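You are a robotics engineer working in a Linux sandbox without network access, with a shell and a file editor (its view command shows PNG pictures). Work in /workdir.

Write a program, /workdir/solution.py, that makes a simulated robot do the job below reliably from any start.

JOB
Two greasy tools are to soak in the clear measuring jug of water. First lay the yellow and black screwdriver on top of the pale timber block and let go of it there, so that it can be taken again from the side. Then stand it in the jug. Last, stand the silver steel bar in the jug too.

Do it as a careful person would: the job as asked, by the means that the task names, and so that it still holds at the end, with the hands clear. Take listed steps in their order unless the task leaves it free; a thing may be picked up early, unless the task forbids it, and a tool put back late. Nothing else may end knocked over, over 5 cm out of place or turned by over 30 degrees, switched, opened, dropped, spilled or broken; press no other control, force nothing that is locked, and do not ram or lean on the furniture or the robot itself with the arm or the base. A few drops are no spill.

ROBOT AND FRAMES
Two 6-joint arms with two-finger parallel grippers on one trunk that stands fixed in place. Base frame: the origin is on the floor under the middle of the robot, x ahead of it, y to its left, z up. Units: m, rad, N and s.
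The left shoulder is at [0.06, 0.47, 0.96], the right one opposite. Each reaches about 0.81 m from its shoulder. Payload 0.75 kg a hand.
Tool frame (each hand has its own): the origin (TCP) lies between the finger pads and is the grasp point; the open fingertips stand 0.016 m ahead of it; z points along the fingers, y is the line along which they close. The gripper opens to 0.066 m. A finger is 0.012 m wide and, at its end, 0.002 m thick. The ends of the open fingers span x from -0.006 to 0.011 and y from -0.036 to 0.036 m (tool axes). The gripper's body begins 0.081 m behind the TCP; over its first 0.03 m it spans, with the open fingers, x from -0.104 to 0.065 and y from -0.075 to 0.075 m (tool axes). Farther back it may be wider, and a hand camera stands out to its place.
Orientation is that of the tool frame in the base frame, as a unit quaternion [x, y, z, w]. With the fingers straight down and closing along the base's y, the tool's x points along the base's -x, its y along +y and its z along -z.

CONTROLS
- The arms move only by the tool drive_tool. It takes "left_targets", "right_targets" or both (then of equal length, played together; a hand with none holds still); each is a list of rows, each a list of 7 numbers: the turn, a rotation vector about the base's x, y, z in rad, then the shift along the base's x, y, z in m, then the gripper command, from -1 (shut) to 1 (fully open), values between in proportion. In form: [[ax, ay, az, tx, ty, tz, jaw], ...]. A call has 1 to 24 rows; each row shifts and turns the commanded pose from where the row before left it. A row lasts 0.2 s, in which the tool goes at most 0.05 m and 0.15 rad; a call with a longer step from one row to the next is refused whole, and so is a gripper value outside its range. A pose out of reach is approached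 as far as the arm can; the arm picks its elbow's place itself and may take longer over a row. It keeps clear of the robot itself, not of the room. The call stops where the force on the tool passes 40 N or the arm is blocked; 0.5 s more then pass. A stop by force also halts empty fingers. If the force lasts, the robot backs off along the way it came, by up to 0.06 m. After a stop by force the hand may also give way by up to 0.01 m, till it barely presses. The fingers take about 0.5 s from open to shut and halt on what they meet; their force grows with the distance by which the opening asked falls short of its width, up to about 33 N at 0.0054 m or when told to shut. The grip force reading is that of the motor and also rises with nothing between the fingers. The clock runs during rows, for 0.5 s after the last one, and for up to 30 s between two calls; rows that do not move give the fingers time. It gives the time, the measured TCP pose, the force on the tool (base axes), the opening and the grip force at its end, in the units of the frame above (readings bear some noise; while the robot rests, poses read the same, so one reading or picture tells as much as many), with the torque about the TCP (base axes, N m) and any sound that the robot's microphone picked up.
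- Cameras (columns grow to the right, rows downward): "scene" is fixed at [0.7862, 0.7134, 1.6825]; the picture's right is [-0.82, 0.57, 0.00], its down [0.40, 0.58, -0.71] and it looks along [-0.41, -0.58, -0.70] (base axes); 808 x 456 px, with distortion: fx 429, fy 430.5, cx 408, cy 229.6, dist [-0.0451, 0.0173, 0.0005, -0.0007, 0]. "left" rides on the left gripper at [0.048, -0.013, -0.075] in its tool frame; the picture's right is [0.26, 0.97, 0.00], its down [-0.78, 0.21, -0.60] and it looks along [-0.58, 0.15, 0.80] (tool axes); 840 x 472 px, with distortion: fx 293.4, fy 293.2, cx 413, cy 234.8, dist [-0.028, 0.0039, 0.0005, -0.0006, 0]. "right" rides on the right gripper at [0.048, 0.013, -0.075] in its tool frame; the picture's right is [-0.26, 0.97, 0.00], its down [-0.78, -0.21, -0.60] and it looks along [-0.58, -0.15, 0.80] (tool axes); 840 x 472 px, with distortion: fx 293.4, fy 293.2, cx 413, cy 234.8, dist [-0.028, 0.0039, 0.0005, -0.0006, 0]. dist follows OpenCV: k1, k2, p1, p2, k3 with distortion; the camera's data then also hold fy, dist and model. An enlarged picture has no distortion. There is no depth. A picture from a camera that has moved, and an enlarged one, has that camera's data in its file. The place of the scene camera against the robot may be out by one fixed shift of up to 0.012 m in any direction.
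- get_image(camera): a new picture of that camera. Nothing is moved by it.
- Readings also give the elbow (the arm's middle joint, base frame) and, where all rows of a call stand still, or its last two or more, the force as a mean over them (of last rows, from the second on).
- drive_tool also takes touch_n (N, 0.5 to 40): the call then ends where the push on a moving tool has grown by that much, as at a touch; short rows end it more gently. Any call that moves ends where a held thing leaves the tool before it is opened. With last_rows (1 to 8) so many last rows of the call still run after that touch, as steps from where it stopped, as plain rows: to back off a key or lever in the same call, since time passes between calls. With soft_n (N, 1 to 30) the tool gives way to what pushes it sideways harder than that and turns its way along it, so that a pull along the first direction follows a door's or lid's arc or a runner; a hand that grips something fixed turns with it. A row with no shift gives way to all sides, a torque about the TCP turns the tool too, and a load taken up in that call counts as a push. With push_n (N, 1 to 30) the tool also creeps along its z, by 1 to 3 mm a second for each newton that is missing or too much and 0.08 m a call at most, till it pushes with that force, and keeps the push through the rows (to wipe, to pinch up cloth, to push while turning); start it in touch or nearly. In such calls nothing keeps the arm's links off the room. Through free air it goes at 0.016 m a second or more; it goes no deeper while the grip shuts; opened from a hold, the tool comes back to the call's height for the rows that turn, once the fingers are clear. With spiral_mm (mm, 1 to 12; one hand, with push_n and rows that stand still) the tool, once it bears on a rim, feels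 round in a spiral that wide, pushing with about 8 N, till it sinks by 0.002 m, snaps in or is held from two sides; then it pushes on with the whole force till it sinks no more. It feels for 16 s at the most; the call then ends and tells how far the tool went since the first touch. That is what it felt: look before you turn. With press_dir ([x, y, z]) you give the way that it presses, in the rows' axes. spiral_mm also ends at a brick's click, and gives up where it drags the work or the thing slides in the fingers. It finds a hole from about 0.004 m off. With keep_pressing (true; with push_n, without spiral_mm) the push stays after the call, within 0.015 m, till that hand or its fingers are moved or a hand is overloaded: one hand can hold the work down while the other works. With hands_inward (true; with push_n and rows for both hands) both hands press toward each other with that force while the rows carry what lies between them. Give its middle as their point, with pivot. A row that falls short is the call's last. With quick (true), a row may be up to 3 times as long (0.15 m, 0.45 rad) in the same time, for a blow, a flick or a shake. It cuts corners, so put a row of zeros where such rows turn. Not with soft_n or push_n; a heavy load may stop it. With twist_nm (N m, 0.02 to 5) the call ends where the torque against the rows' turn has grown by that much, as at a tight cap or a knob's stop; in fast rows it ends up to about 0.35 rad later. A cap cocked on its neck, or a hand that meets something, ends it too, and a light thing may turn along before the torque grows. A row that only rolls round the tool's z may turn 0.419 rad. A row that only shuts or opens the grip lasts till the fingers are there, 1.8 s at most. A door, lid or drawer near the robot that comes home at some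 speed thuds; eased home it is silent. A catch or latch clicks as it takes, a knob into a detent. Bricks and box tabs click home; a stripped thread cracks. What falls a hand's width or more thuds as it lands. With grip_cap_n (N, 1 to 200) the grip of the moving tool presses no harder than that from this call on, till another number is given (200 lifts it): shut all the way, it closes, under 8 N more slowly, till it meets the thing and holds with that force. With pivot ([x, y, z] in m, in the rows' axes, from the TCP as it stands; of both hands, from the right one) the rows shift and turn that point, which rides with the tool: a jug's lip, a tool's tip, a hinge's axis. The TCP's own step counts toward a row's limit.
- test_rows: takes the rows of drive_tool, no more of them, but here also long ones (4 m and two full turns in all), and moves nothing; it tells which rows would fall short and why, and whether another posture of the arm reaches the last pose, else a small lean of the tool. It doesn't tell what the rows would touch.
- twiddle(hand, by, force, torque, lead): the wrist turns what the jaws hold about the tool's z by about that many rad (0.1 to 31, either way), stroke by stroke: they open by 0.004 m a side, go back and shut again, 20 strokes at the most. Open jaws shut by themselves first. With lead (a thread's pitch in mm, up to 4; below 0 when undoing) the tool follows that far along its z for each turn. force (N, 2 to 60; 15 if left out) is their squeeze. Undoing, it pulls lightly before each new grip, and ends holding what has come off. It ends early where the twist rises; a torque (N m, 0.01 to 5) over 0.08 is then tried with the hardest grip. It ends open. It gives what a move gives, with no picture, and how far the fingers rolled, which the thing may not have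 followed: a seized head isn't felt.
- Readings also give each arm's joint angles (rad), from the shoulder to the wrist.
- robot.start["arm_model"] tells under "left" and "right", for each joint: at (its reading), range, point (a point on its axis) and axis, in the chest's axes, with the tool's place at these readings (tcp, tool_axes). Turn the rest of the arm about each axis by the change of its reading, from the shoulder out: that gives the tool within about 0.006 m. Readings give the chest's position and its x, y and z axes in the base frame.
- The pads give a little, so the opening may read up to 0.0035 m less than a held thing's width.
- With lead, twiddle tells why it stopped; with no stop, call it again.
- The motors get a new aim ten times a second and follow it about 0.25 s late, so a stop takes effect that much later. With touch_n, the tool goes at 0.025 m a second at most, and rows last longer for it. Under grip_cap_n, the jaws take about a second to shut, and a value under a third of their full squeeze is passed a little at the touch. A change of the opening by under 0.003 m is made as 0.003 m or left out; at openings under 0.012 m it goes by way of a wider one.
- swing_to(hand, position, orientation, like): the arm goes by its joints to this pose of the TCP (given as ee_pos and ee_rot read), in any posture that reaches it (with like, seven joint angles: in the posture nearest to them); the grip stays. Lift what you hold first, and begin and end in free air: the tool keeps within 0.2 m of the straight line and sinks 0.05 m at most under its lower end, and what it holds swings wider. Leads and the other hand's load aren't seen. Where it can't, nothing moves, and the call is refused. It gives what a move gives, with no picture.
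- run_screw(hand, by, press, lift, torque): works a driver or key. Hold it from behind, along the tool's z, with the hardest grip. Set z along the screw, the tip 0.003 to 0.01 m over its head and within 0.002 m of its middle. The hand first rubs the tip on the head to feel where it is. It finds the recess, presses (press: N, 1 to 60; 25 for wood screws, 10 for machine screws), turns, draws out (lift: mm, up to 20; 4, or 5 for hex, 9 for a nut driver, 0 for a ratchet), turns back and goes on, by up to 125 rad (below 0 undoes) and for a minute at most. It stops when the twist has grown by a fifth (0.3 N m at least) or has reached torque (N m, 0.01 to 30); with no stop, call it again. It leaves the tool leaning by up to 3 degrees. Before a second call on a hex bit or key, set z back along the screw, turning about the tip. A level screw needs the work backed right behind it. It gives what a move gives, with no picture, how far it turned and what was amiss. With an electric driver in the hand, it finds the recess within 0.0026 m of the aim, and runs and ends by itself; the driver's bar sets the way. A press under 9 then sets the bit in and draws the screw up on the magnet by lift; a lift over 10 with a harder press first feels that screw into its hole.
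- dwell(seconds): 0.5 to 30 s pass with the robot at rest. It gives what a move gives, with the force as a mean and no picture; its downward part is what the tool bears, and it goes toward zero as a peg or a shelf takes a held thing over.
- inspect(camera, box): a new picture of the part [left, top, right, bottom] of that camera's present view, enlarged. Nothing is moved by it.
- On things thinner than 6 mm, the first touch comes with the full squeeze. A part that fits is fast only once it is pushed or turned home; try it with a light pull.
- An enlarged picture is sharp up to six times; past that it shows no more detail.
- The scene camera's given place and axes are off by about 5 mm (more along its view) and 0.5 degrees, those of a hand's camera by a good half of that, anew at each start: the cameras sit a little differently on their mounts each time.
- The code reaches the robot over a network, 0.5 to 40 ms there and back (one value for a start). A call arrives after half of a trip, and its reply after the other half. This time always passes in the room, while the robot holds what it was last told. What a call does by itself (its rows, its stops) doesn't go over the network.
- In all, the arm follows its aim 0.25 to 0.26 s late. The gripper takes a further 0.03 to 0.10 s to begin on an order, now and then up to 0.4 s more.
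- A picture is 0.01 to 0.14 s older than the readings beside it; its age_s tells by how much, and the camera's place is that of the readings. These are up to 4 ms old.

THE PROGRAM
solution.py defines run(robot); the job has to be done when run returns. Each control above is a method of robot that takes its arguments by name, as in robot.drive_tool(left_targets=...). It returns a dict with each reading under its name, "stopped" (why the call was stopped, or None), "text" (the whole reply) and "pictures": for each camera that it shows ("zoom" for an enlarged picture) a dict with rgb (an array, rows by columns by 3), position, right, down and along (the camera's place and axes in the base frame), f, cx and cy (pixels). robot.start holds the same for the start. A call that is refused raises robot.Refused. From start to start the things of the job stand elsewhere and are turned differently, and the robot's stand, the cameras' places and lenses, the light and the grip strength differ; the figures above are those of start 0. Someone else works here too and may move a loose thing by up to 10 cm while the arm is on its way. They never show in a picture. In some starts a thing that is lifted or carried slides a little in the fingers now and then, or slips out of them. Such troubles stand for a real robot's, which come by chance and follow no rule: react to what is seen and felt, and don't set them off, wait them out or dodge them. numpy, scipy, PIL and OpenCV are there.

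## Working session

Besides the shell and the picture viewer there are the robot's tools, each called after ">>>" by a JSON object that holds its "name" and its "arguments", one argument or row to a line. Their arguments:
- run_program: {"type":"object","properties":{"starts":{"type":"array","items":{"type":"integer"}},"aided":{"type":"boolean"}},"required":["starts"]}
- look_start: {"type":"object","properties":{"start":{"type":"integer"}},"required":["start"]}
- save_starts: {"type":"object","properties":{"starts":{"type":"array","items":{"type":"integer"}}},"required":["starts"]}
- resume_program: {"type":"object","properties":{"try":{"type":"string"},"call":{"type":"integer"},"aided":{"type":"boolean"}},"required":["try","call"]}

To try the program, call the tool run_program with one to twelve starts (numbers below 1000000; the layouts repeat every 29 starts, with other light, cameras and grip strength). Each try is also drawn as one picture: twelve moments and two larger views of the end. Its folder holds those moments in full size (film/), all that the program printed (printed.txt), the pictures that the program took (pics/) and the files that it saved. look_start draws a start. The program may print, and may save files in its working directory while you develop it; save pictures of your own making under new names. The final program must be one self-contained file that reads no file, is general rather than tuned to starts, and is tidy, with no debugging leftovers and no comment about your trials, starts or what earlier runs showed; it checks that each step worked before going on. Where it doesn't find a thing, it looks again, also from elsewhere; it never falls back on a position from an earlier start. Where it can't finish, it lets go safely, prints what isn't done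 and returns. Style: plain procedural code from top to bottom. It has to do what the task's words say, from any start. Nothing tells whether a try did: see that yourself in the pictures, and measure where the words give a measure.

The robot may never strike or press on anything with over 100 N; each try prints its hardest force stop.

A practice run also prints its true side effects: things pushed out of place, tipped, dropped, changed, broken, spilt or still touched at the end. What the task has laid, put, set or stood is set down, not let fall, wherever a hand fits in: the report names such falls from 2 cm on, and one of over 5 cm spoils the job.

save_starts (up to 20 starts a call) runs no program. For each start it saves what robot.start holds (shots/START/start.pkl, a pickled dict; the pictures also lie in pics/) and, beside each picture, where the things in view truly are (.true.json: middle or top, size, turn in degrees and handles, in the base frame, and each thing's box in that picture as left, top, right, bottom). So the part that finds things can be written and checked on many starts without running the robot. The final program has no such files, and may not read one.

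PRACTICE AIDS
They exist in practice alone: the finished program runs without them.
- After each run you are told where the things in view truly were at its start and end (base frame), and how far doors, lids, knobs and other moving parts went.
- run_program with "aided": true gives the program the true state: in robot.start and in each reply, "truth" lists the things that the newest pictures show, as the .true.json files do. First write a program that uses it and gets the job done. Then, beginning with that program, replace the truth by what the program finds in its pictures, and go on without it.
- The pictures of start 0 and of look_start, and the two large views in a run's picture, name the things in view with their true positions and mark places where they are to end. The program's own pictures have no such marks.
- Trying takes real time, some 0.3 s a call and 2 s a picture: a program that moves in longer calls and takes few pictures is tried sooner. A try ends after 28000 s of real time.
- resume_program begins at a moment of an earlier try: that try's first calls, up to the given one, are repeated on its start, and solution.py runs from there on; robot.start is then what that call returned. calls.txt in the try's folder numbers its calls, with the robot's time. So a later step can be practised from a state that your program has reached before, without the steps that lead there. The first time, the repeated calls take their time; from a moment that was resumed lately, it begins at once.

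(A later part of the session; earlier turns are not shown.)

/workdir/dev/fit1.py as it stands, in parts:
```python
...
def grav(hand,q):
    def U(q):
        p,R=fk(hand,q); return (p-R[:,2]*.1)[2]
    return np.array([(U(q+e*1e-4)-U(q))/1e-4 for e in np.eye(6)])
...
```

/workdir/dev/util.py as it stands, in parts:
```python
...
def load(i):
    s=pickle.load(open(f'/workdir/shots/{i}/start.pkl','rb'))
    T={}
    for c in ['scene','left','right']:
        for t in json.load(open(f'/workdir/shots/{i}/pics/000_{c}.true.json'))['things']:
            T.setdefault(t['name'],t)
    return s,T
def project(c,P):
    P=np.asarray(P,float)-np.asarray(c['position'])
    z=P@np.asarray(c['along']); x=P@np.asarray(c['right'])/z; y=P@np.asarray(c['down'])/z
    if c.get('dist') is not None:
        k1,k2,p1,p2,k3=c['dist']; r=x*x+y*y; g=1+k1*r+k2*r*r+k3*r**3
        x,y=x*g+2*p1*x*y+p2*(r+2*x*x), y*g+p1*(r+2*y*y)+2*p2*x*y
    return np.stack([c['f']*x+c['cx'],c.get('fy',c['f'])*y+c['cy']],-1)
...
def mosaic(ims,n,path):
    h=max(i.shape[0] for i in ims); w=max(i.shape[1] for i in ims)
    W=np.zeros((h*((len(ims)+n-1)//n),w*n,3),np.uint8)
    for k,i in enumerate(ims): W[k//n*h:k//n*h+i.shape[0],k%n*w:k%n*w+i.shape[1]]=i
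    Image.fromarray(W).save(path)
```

View /workdir/pics/a.png

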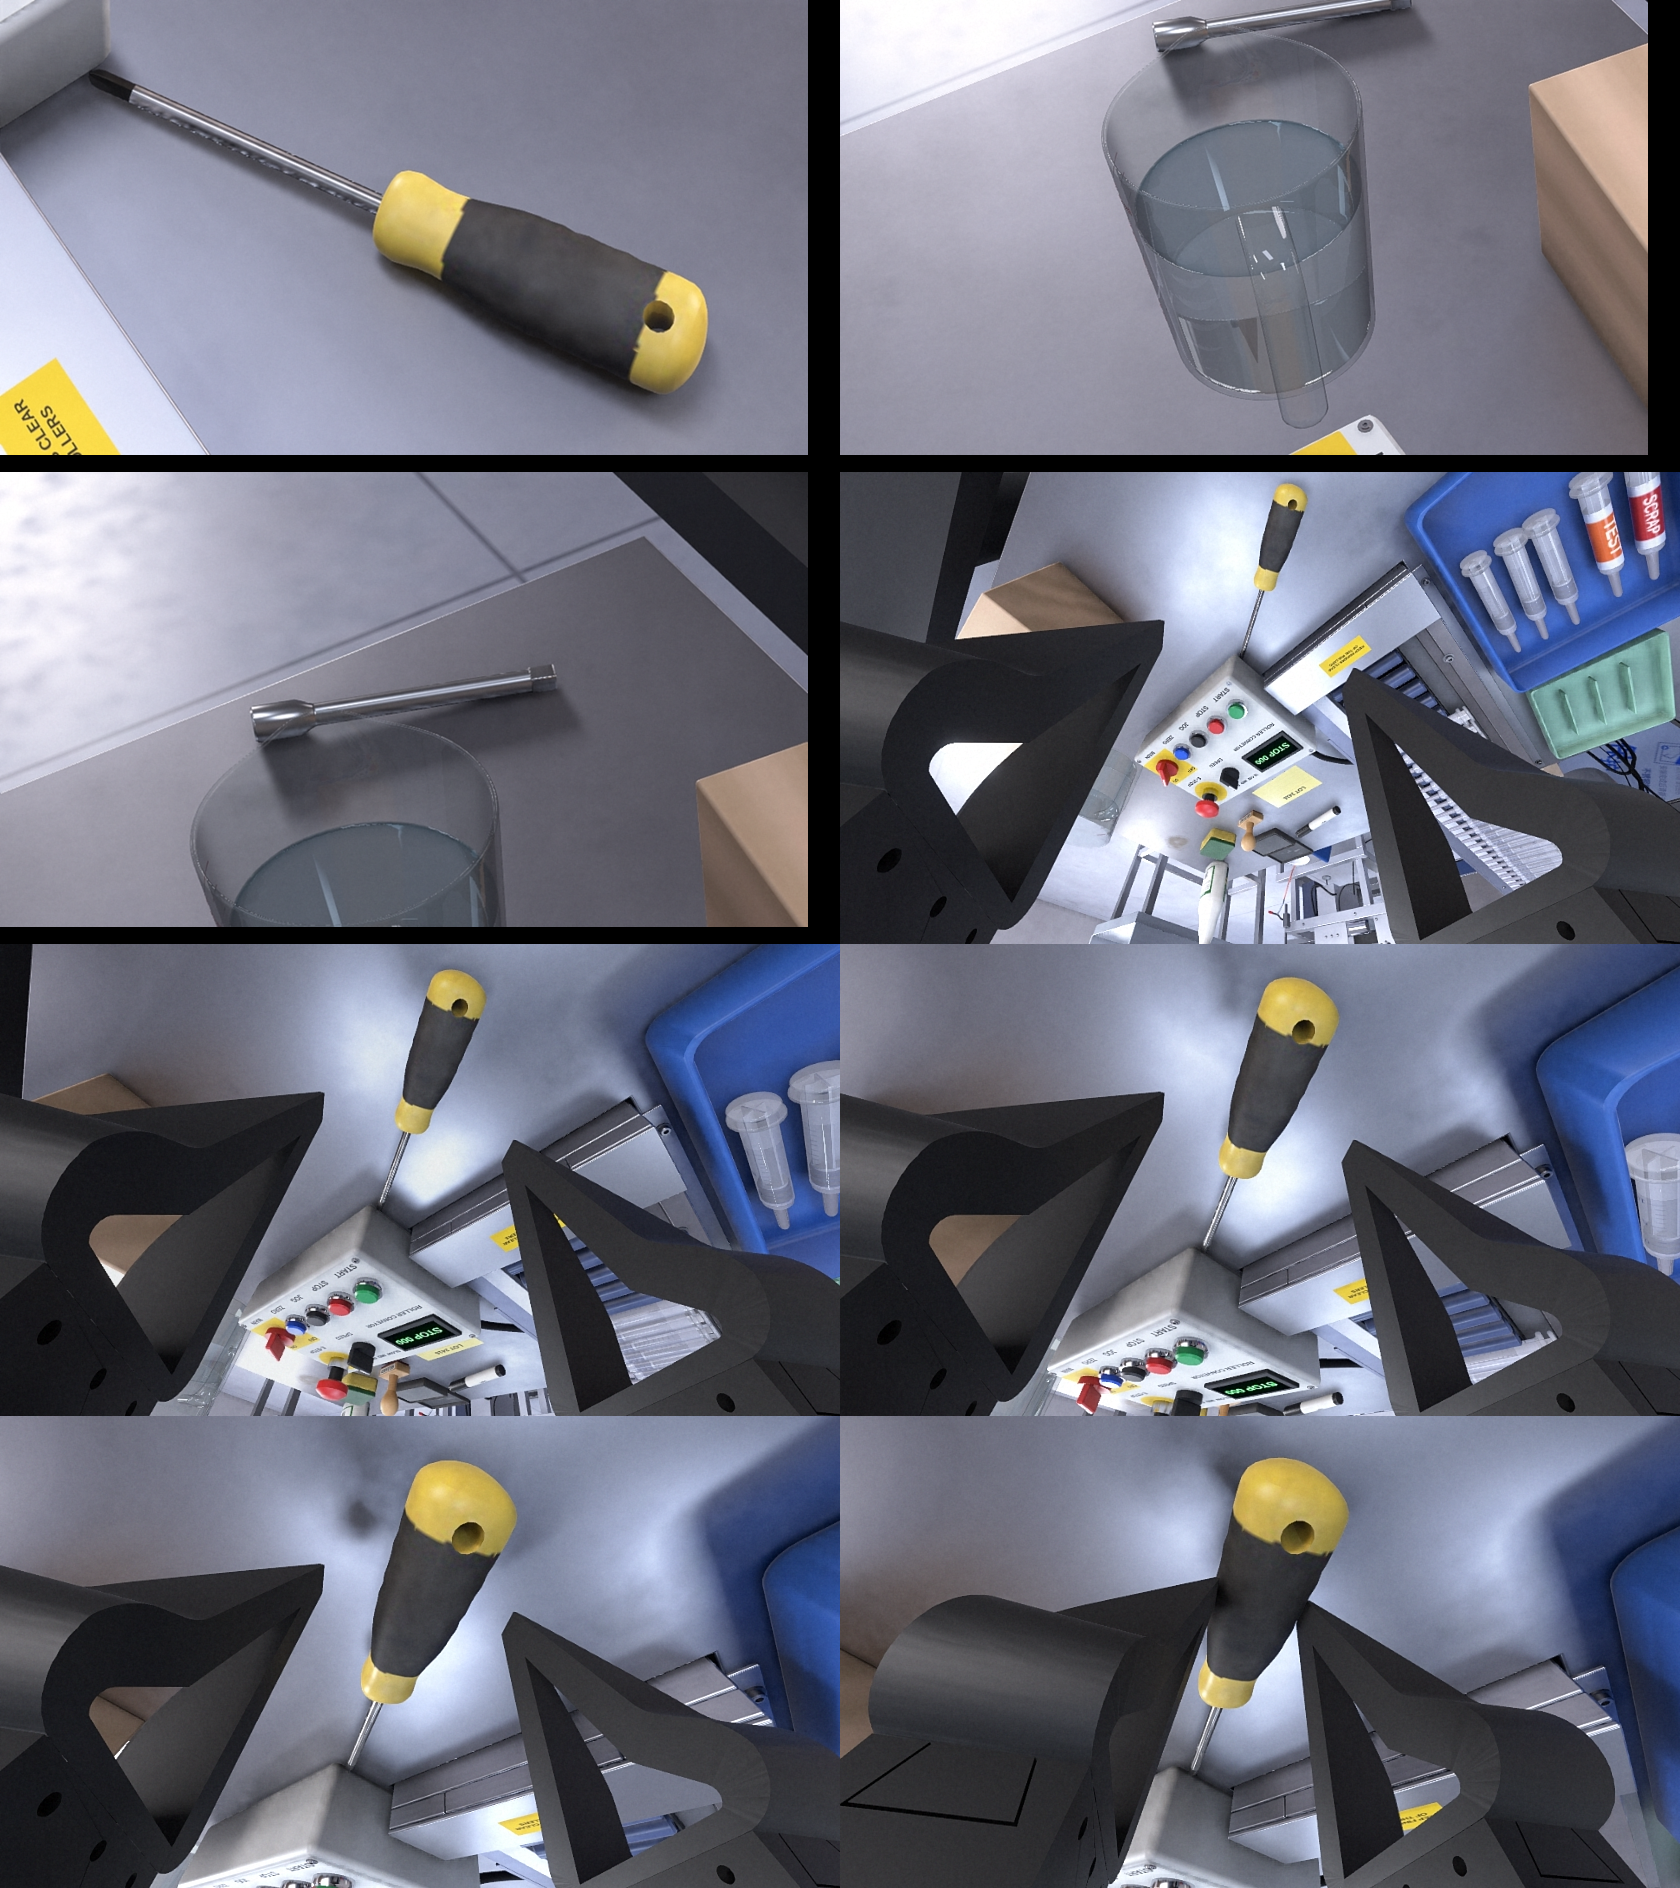

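```bash
cd /workdir/dev; python3 -c "
from util import *
import glob
fs=sorted(glob.glob('../runs/007_start2/pics/*.png'))[3:]
print(fs)
ims=[]
for k,f in enumerate(fs[:2]):
    c=json.load(open(f[:-3]+'json')); im=np.array(Image.open(f).convert('RGB'))
    C=np.array(c['position']);Z=np.array([0,0,1.])
    p=np.array([.42,-.12,1.08]); v=p+Z*.05-C; v/=np.linalg.norm(v)
    z=np.cross(Z,v); z/=np.linalg.norm(z); z*=np.sign(z[1])
    p=np.array([.42,-.05,1.2]); v=p-.06*z-C; v/=np.linalg.norm(v); z-=v*(z@v); z/=np.linalg.norm(z)
    x=(v,np.cross(v,z))[k]; y=np.cross(z,x); w=(y,x)[k]
    a,b=np.meshgrid(np.arange(-240,40,1/3)/1000,np.arange(-130,130,1/3)/1000)
    uv=project(c,p+a[...,None]*z+b[...,None]*w).astype(np.float32)
    o=cv2.remap(im,uv[...,0],uv[...,1],1); o=(255*(o/255)**.6).astype(np.uint8)
    for i in range(0,840,60):
        for j in range(30,780,60): cv2.circle(o,(i,j),1,(255,0,0),-1)
        cv2.putText(o,str(i//3-240),(i,12),0,.35,(255,0,0))
    for j in range(30,780,60): cv2.putText(o,str(j//3-130),(2,j),0,.35,(255,0,0))
    ims.append(o)
mosaic(ims,2,'../pics/a.png')
mosaic([np.array(Image.open(f).convert('RGB')) for f in fs[2:]],2,'../pics/b.png')"
```

```text
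['../runs/007_start2/pics/006_zoom.png', '../runs/007_start2/pics/012_zoom.png', '../runs/007_start2/pics/017_right.png', '../runs/007_start2/pics/019_right.png', '../runs/007_start2/pics/021_right.png', '../runs/007_start2/pics/024_right.png', '../runs/007_start2/pics/075_zoom.png', '../runs/007_start2/pics/076_zoom.png', '../runs/007_start2/pics/077_zoom.png', '../runs/007_start2/pics/078_zoom.png']
```

View /workdir/pics/a.png

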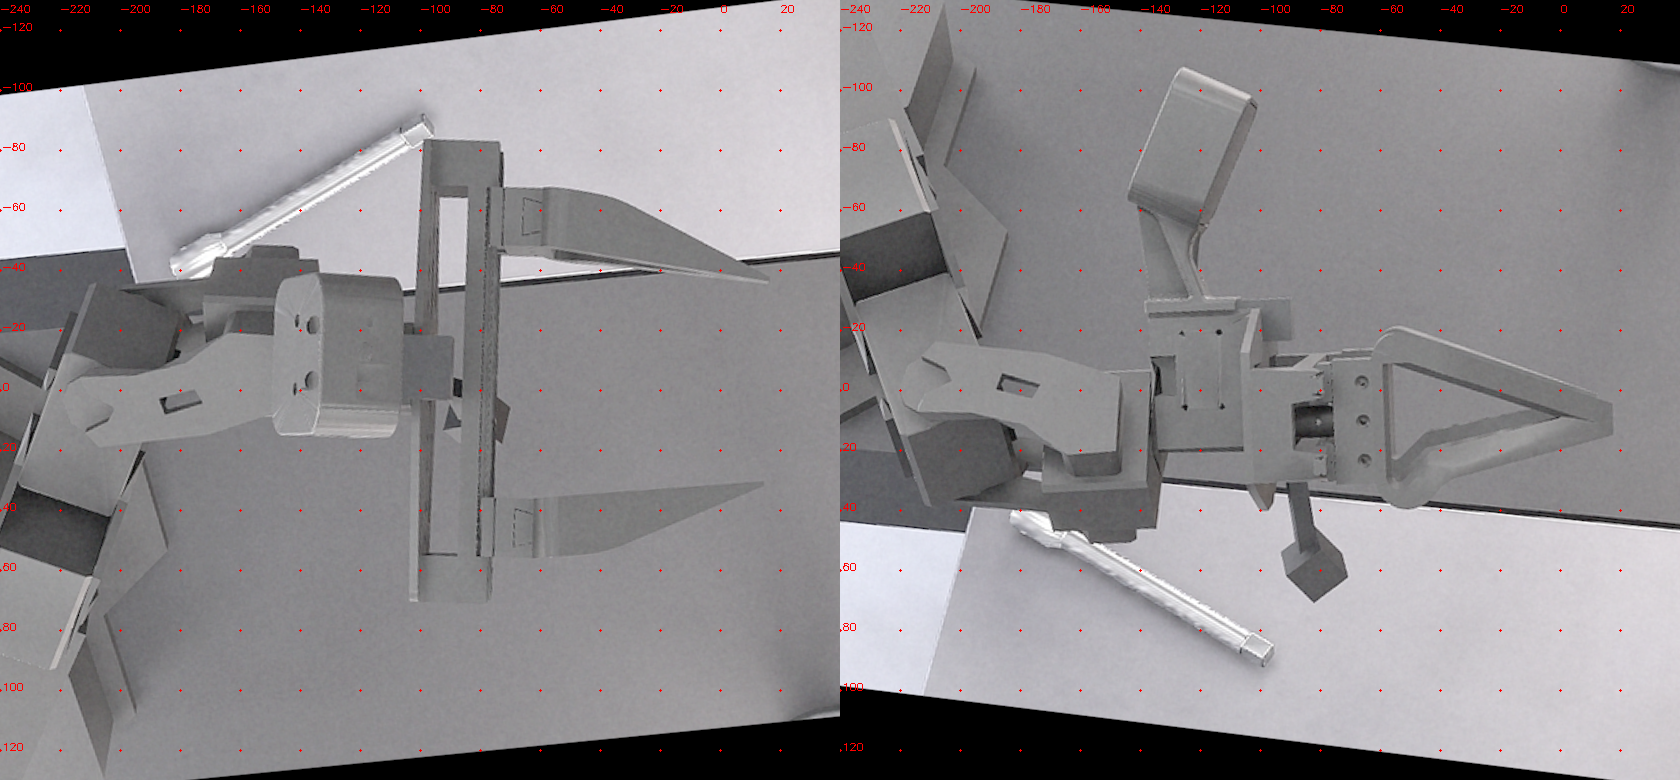

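View /workdir/pics/b.png

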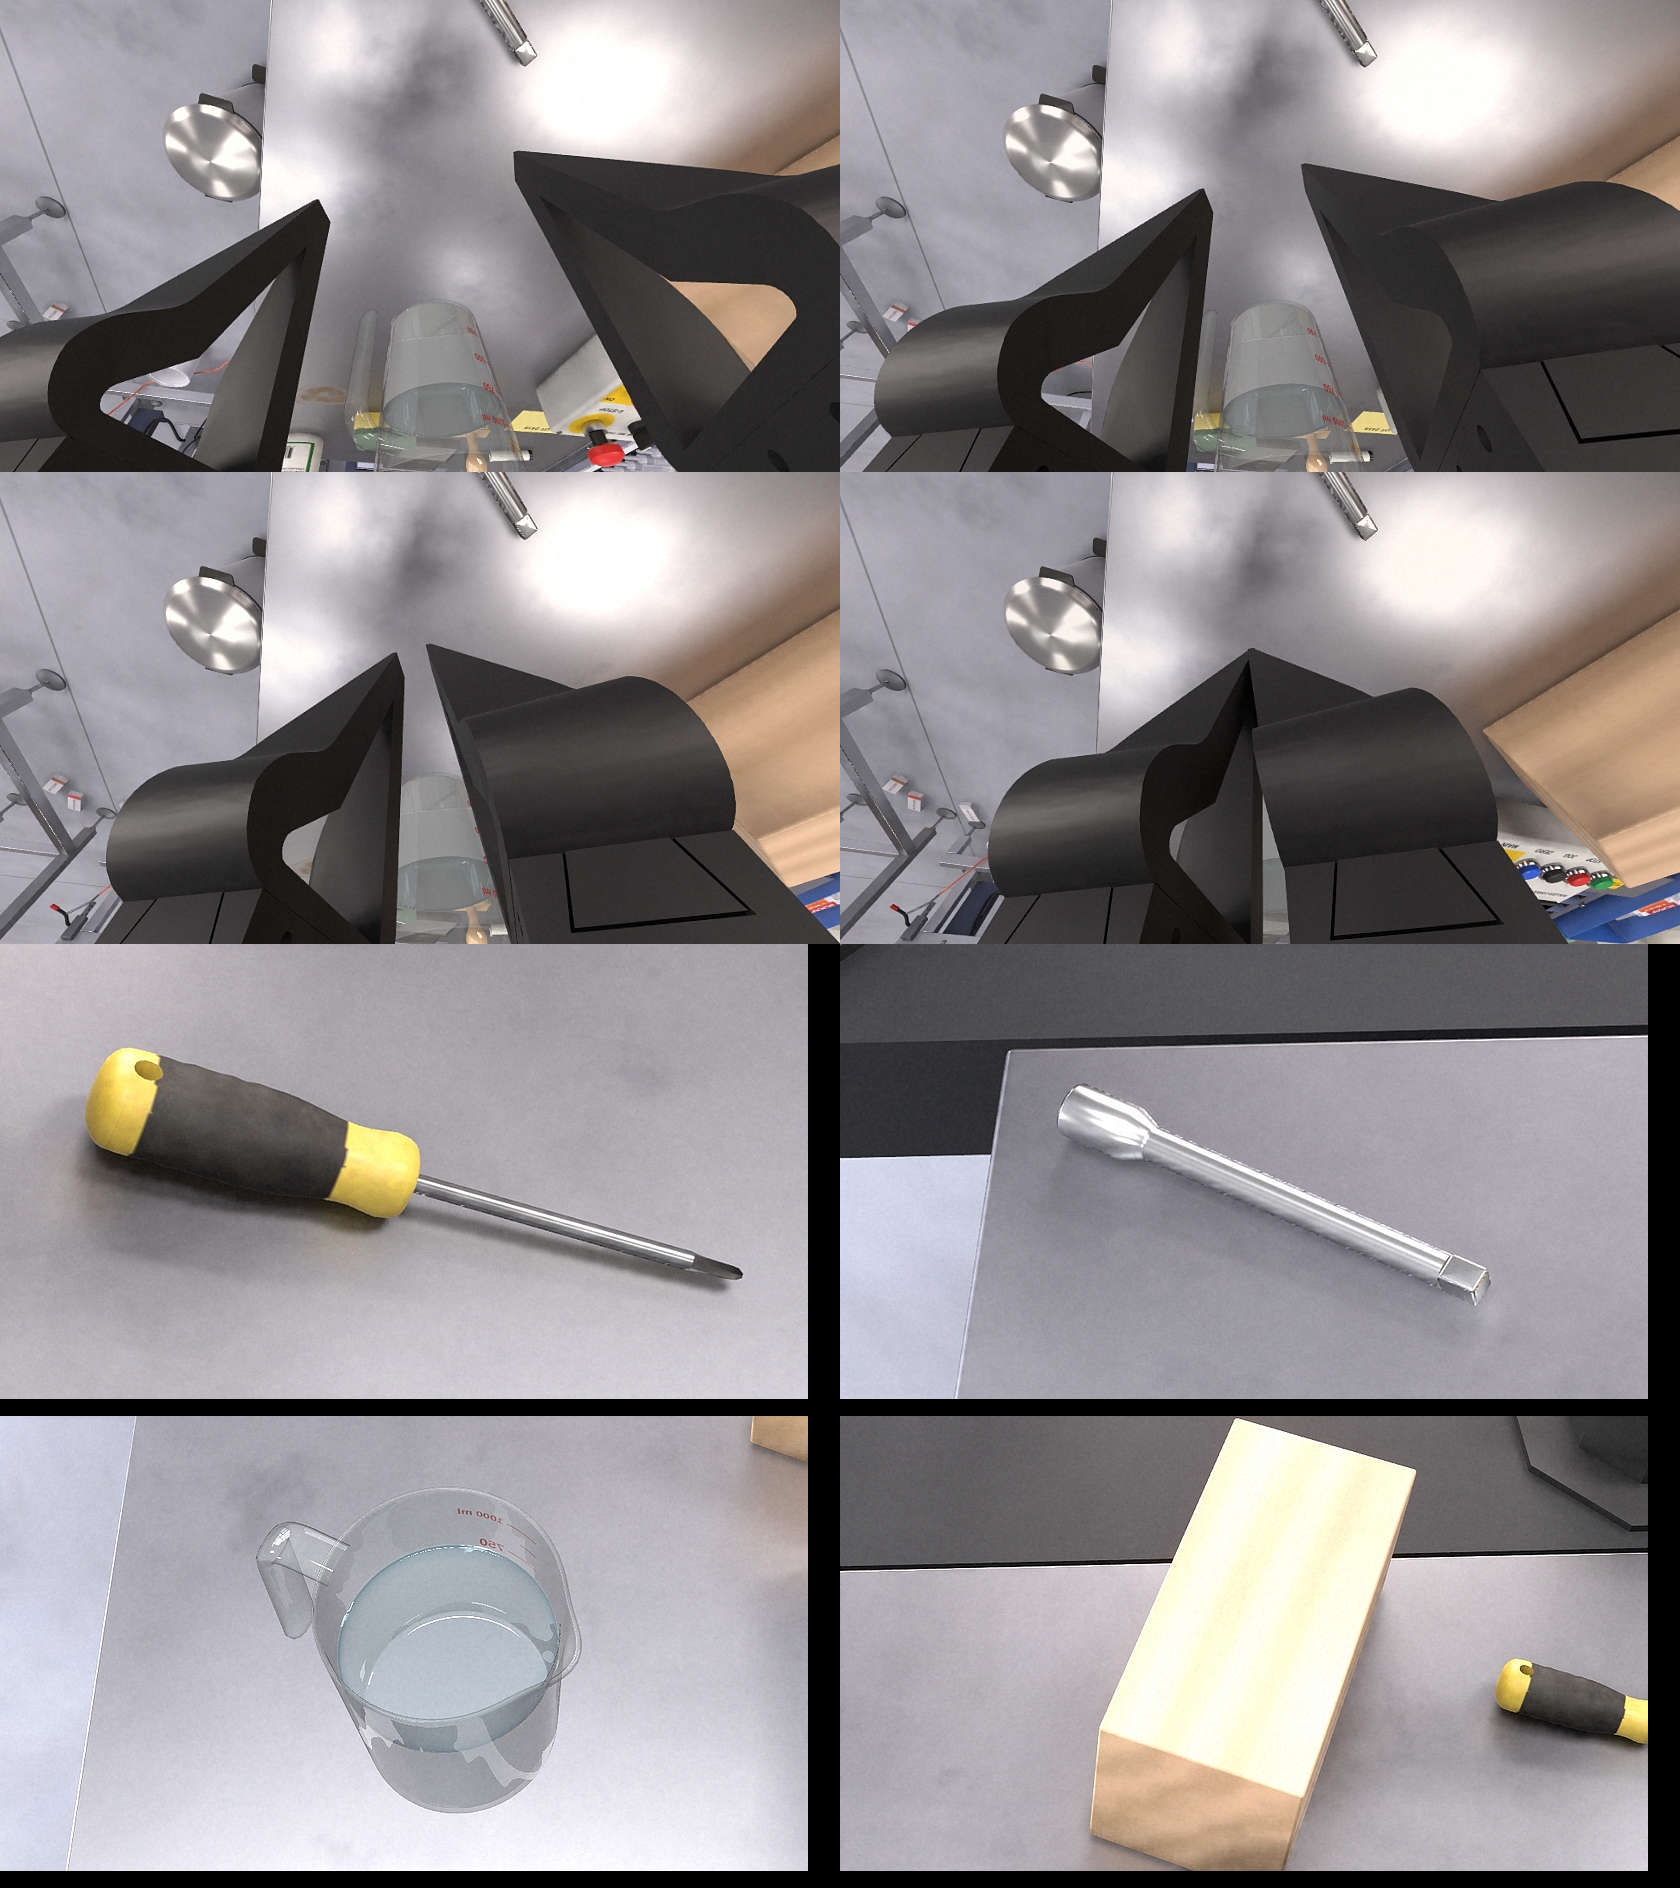

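```bash
cd /workdir/dev; cat > fit2.py <<'E'
exec(open('fit1.py').read().split('for s,h,rg')[0])
np.set_printoptions(precision=1)
for s in (0,2,14,24):
  L=pickle.load(open(f'../runs/004_start{s}/log.pkl','rb'))
  for h in('left','right'):
    D=[(np.delete(r['q'],2),np.delete(r[h+'_joint angles'],2)) for t,r in L if t=='pose_'+h]
    Q=np.array([d[0] for d in D]);M=np.array([d[1] for d in D]);E=(M-Q)[1:]*1000;S=np.sign(np.diff(Q,axis=0));big=np.abs(np.diff(Q,axis=0))>.1;Q=Q[1:]
    ok=np.abs(E).max(1)<70
    g=np.array([grav(h,q) for q in Q])
    out=[]
    for j in range(6):
        o=''
        for sg in(1,-1):
            m=ok&big[:,j]&(S[:,j]==sg)
            if j in(1,2):
                A=np.stack([np.ones(m.sum()),-g[m,j]-(.45 if j==1 else .3)],1); x=np.linalg.lstsq(A,E[m,j],rcond=None)[0]
                o+='%3.0f%+4.0f(%.0f) '%(*x,(A@x-E[m,j]).std())
            else: o+='%3.0f(%.0f) '%(np.median(E[m,j]),E[m,j].std())
        out.append(o)
    print(s,h[0],'|'.join(out))
E
python3 fit2.py; python3 -c "
from util import *
from scipy.spatial.transform import Rotation as Rot
np.set_printoptions(suppress=True,precision=4,linewidth=160)
for i in (0,1,5):
  s,T=load(i)
  for h in ('left','right'):
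    m=s['arm_model'][h]; R=np.array(m['tool_axes']).T; c=s['pictures'][h]
    print(R.T@(c['position']-s[h+'_ee_pos']),R.T@c['right'],R.T@c['along'],c['f'],c['cx'],c['cy'],c['dist'])
"
```

```text
0 l  -1(3)   2(2) |  5 +28(3)  37 +79(8) |  2 +25(6)   9 +69(7) | -8(7)   5(8) | -1(4)   5(5) | -3(4)   4(5) 
0 r  -2(2)   2(2) |  6 +22(2)  39 +83(3) |  2 +16(5)  12 +51(5) | -9(8)   6(9) | -0(5)   6(6) | -3(8)   3(6) 
2 l  -1(2)   3(2) |  4 +32(1)  36 +82(8) |  5  +6(6)  12 +45(5) | -8(8)   7(6) | -2(5)   6(6) | -3(6)   3(5) 
2 r  -2(3)   2(1) |  3 +26(2)  38 +78(3) | -2  +1(2)  12 +27(6) | -6(7)   6(6) | -2(2)   6(7) | -6(4)   1(8) 
14 l  -2(3)   2(1) |  5 +25(2)  38 +85(7) |  5 +10(7)  12 +17(6) | -6(8)   9(8) | -0(4)   5(5) | -2(7)   1(4) 
14 r  -2(2)   1(2) |  5 +30(1)  40 +87(2) |  2 +10(5)  13  -2(3) | -6(8)   9(7) | -2(4)   8(3) | -4(6)   1(6) 
24 l  -2(1)   2(2) |  3 +21(2)  37 +74(2) | -2 +34(3)  12 +60(3) | -5(5)   6(6) | -1(3)   6(4) | -5(4)   2(3) 
24 r  -2(2)   2(2) |  4 +25(2)  37 +76(2) | -4 +14(2)  14  +5(4) | -4(7)   6(6) | -0(3)   7(4) | -7(6)   4(6) 
[ 0.0487 -0.0129 -0.074 ] [ 0.2571  0.9664 -0.0015] [-0.5769  0.1547  0.8021] 293.4 413.0 234.8 [-0.028   0.0039  0.0005 -0.0006  0.    ]
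[ 0.0477  0.0126 -0.0739] [-0.2547  0.967  -0.0019] [-0.5771 -0.1504  0.8027] 293.4 413.0 234.8 [-0.028   0.0039  0.0005 -0.0006  0.    ]
[ 0.048  -0.0123 -0.074 ] [ 0.2563  0.9667 -0.0002] [-0.5759  0.1528  0.803 ] 293.4 413.0 234.8 [-0.028   0.0039  0.0005 -0.0006  0.    ]
[ 0.0488  0.0122 -0.074 ] [-0.256   0.9667  0.0003] [-0.5762 -0.1528  0.8029] 293.4 413.0 234.8 [-0.028   0.0039  0.0005 -0.0006  0.    ]
[ 0.0478 -0.0126 -0.074 ] [0.256  0.9667 0.0012] [-0.5759  0.1515  0.8033] 293.4 413.0 234.8 [-0.028   0.0039  0.0005 -0.0006  0.    ]
[ 0.0488  0.0132 -0.0742] [-0.2561  0.9667  0.0015] [-0.5761 -0.1539  0.8027] 293.4 413.0 234.8 [-0.028   0.0039  0.0005 -0.0006  0.    ]
```

```bash
cd /workdir/dev; cat > tips.py <<'E'
from util import *
np.set_printoptions(suppress=True,precision=1,linewidth=160)
def ray(c,uv):
    K=np.array([[c['f'],0,c['cx']],[0,c.get('fy',c['f']),c['cy']],[0,0,1]])
    x,y=cv2.undistortPoints(np.array([[uv]],float),K,np.array(c['dist']))[0,0]
    return c['along']+x*c['right']+y*c['down']
for h in('left','right'):
    out=[];M=[]
    for i in range(40):
        s,T=load(i); c=dict(s['pictures'][h]); R=np.array(s['arm_model'][h]['tool_axes']).T
        c['position']=R.T@(c['position']-s[h+'_ee_pos'])
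        for k in('right','down','along'): c[k]=R.T@c[k]
        M.append(np.r_[c['position'],c['right'],c['down'],c['along']])
        g=cv2.GaussianBlur(c['rgb'].max(2),(0,0),.7); o=[]
        for sg in(-1,1):
            p=project(c,[.008,sg*.034,.016]); b=project(c,[.010,sg*.040,.0]); d=(p-b)/np.linalg.norm(p-b)
            u,v=np.round(p).astype(int); w=g[v-35:v+36,u-35:u+36]
            t,m=cv2.threshold(w,0,1,cv2.THRESH_BINARY_INV+cv2.THRESH_OTSU)
            n,l,st,_=cv2.connectedComponentsWithStats(m); k=1+st[1:,4].argmax(); yy,xx=np.nonzero(l==k); e=xx*d[0]+yy*d[1]; j=e>e.max()-.7
            uv=np.array([xx[j].mean()+u-35,yy[j].mean()+v-35])
            if np.abs(uv-p).max()>28: break
            r=ray(c,uv); o.append((c['position']+r*(.016-c['position'][2])/r[2])[:2]*1000)
        if len(o)==2: out.append(np.r_[o[0],o[1],o[1][1]-o[0][1]])
    print(h,len(out),np.median(out,0),np.mean(out,0),np.std(out,0)); print(np.mean(M,0)*1000)
E
python3 tips.py; python3 -c "
from util import *
ims=[]
for i in (1,3,8,22):
    s,T=load(i); c=s['pictures']['scene']; o=np.array(T['jog button']['centre'])
    a,b=np.meshgrid(np.arange(-.6,.8,.002),np.arange(-.5,.4,.002))
    uv=project(c,np.stack([o[0]+b,o[1]+a,.86+0*a],-1)).astype(np.float32)
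    im=cv2.remap(c['rgb'],uv[...,0],uv[...,1],1)
    for u in range(0,700,50):
        for v in range(0,450,50): cv2.circle(im,(u,v),1 if (u,v)!=(300,250) else 3,(255,0,0),-1)
    ims.append(im)
mosaic(ims,2,'../pics/a.png')"
```

```text
left 25 [  7.6 -33.    7.3  33.2  65.5] [  8.  -32.8   7.9  32.5  65.3] [2.2 2.3 2.7 3.2 3.6]
[  48.2  -12.8  -74.2  255.9  966.7    0.1 -775.8  205.4 -596.6 -576.8  152.6  802.5]
right 18 [  6.7 -32.7   7.5  33.3  66. ] [  7.1 -33.5   8.2  33.1  66.6] [2.4 2.6 3.  2.1 2.1]
[  48.2   12.8  -74.1 -256.1  966.7    0.2 -775.7 -205.4 -596.8 -576.8 -152.9  802.5]Traceback (most recent call last):
  File "<string>", line 5, in <module>
    s,T=load(i); c=s['pictures']['scene']; o=np.array(T['jog button']['centre'])
                                                      ~^^^^^^^^^^^^^^
KeyError: 'jog button'
```

View /workdir/pics/a.png

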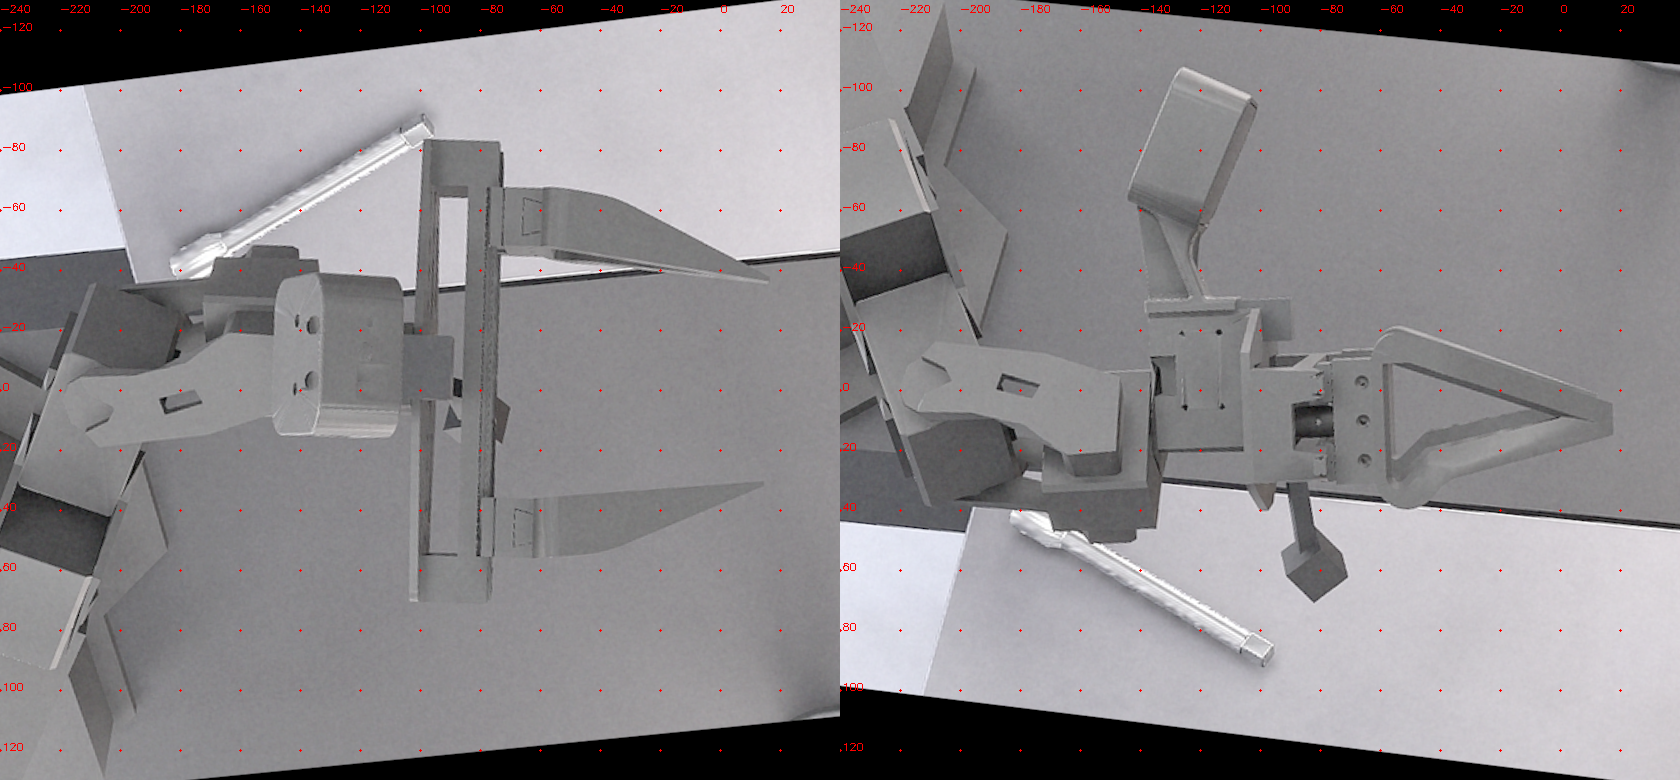

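```bash
cd /workdir/dev; rm ../pics/a.png; python3 -c "
from util import *
ims=[]
for i,z in ((1,.86),(10,.86),(8,.86),(22,.86),(2,.92),(24,.90)):
    s,T=load(i); c=s['pictures']['scene']; o=np.array(T['line main switch']['centre'])+[-.006,.094,0]
    a,b=np.meshgrid(np.arange(-.6,.8,.002),np.arange(-.5,.4,.002))
    uv=project(c,np.stack([o[0]+b,o[1]+a,z+0*a],-1)).astype(np.float32)
    im=cv2.remap(c['rgb'],uv[...,0],uv[...,1],1)
    for u in range(0,700,50):
        for v in range(0,450,50): cv2.circle(im,(u,v),1 if (u,v)!=(300,250) else 3,(255,0,0),-1)
    ims.append(im)
mosaic(ims,2,'../pics/a.png')"
```

```text
(no output)
```

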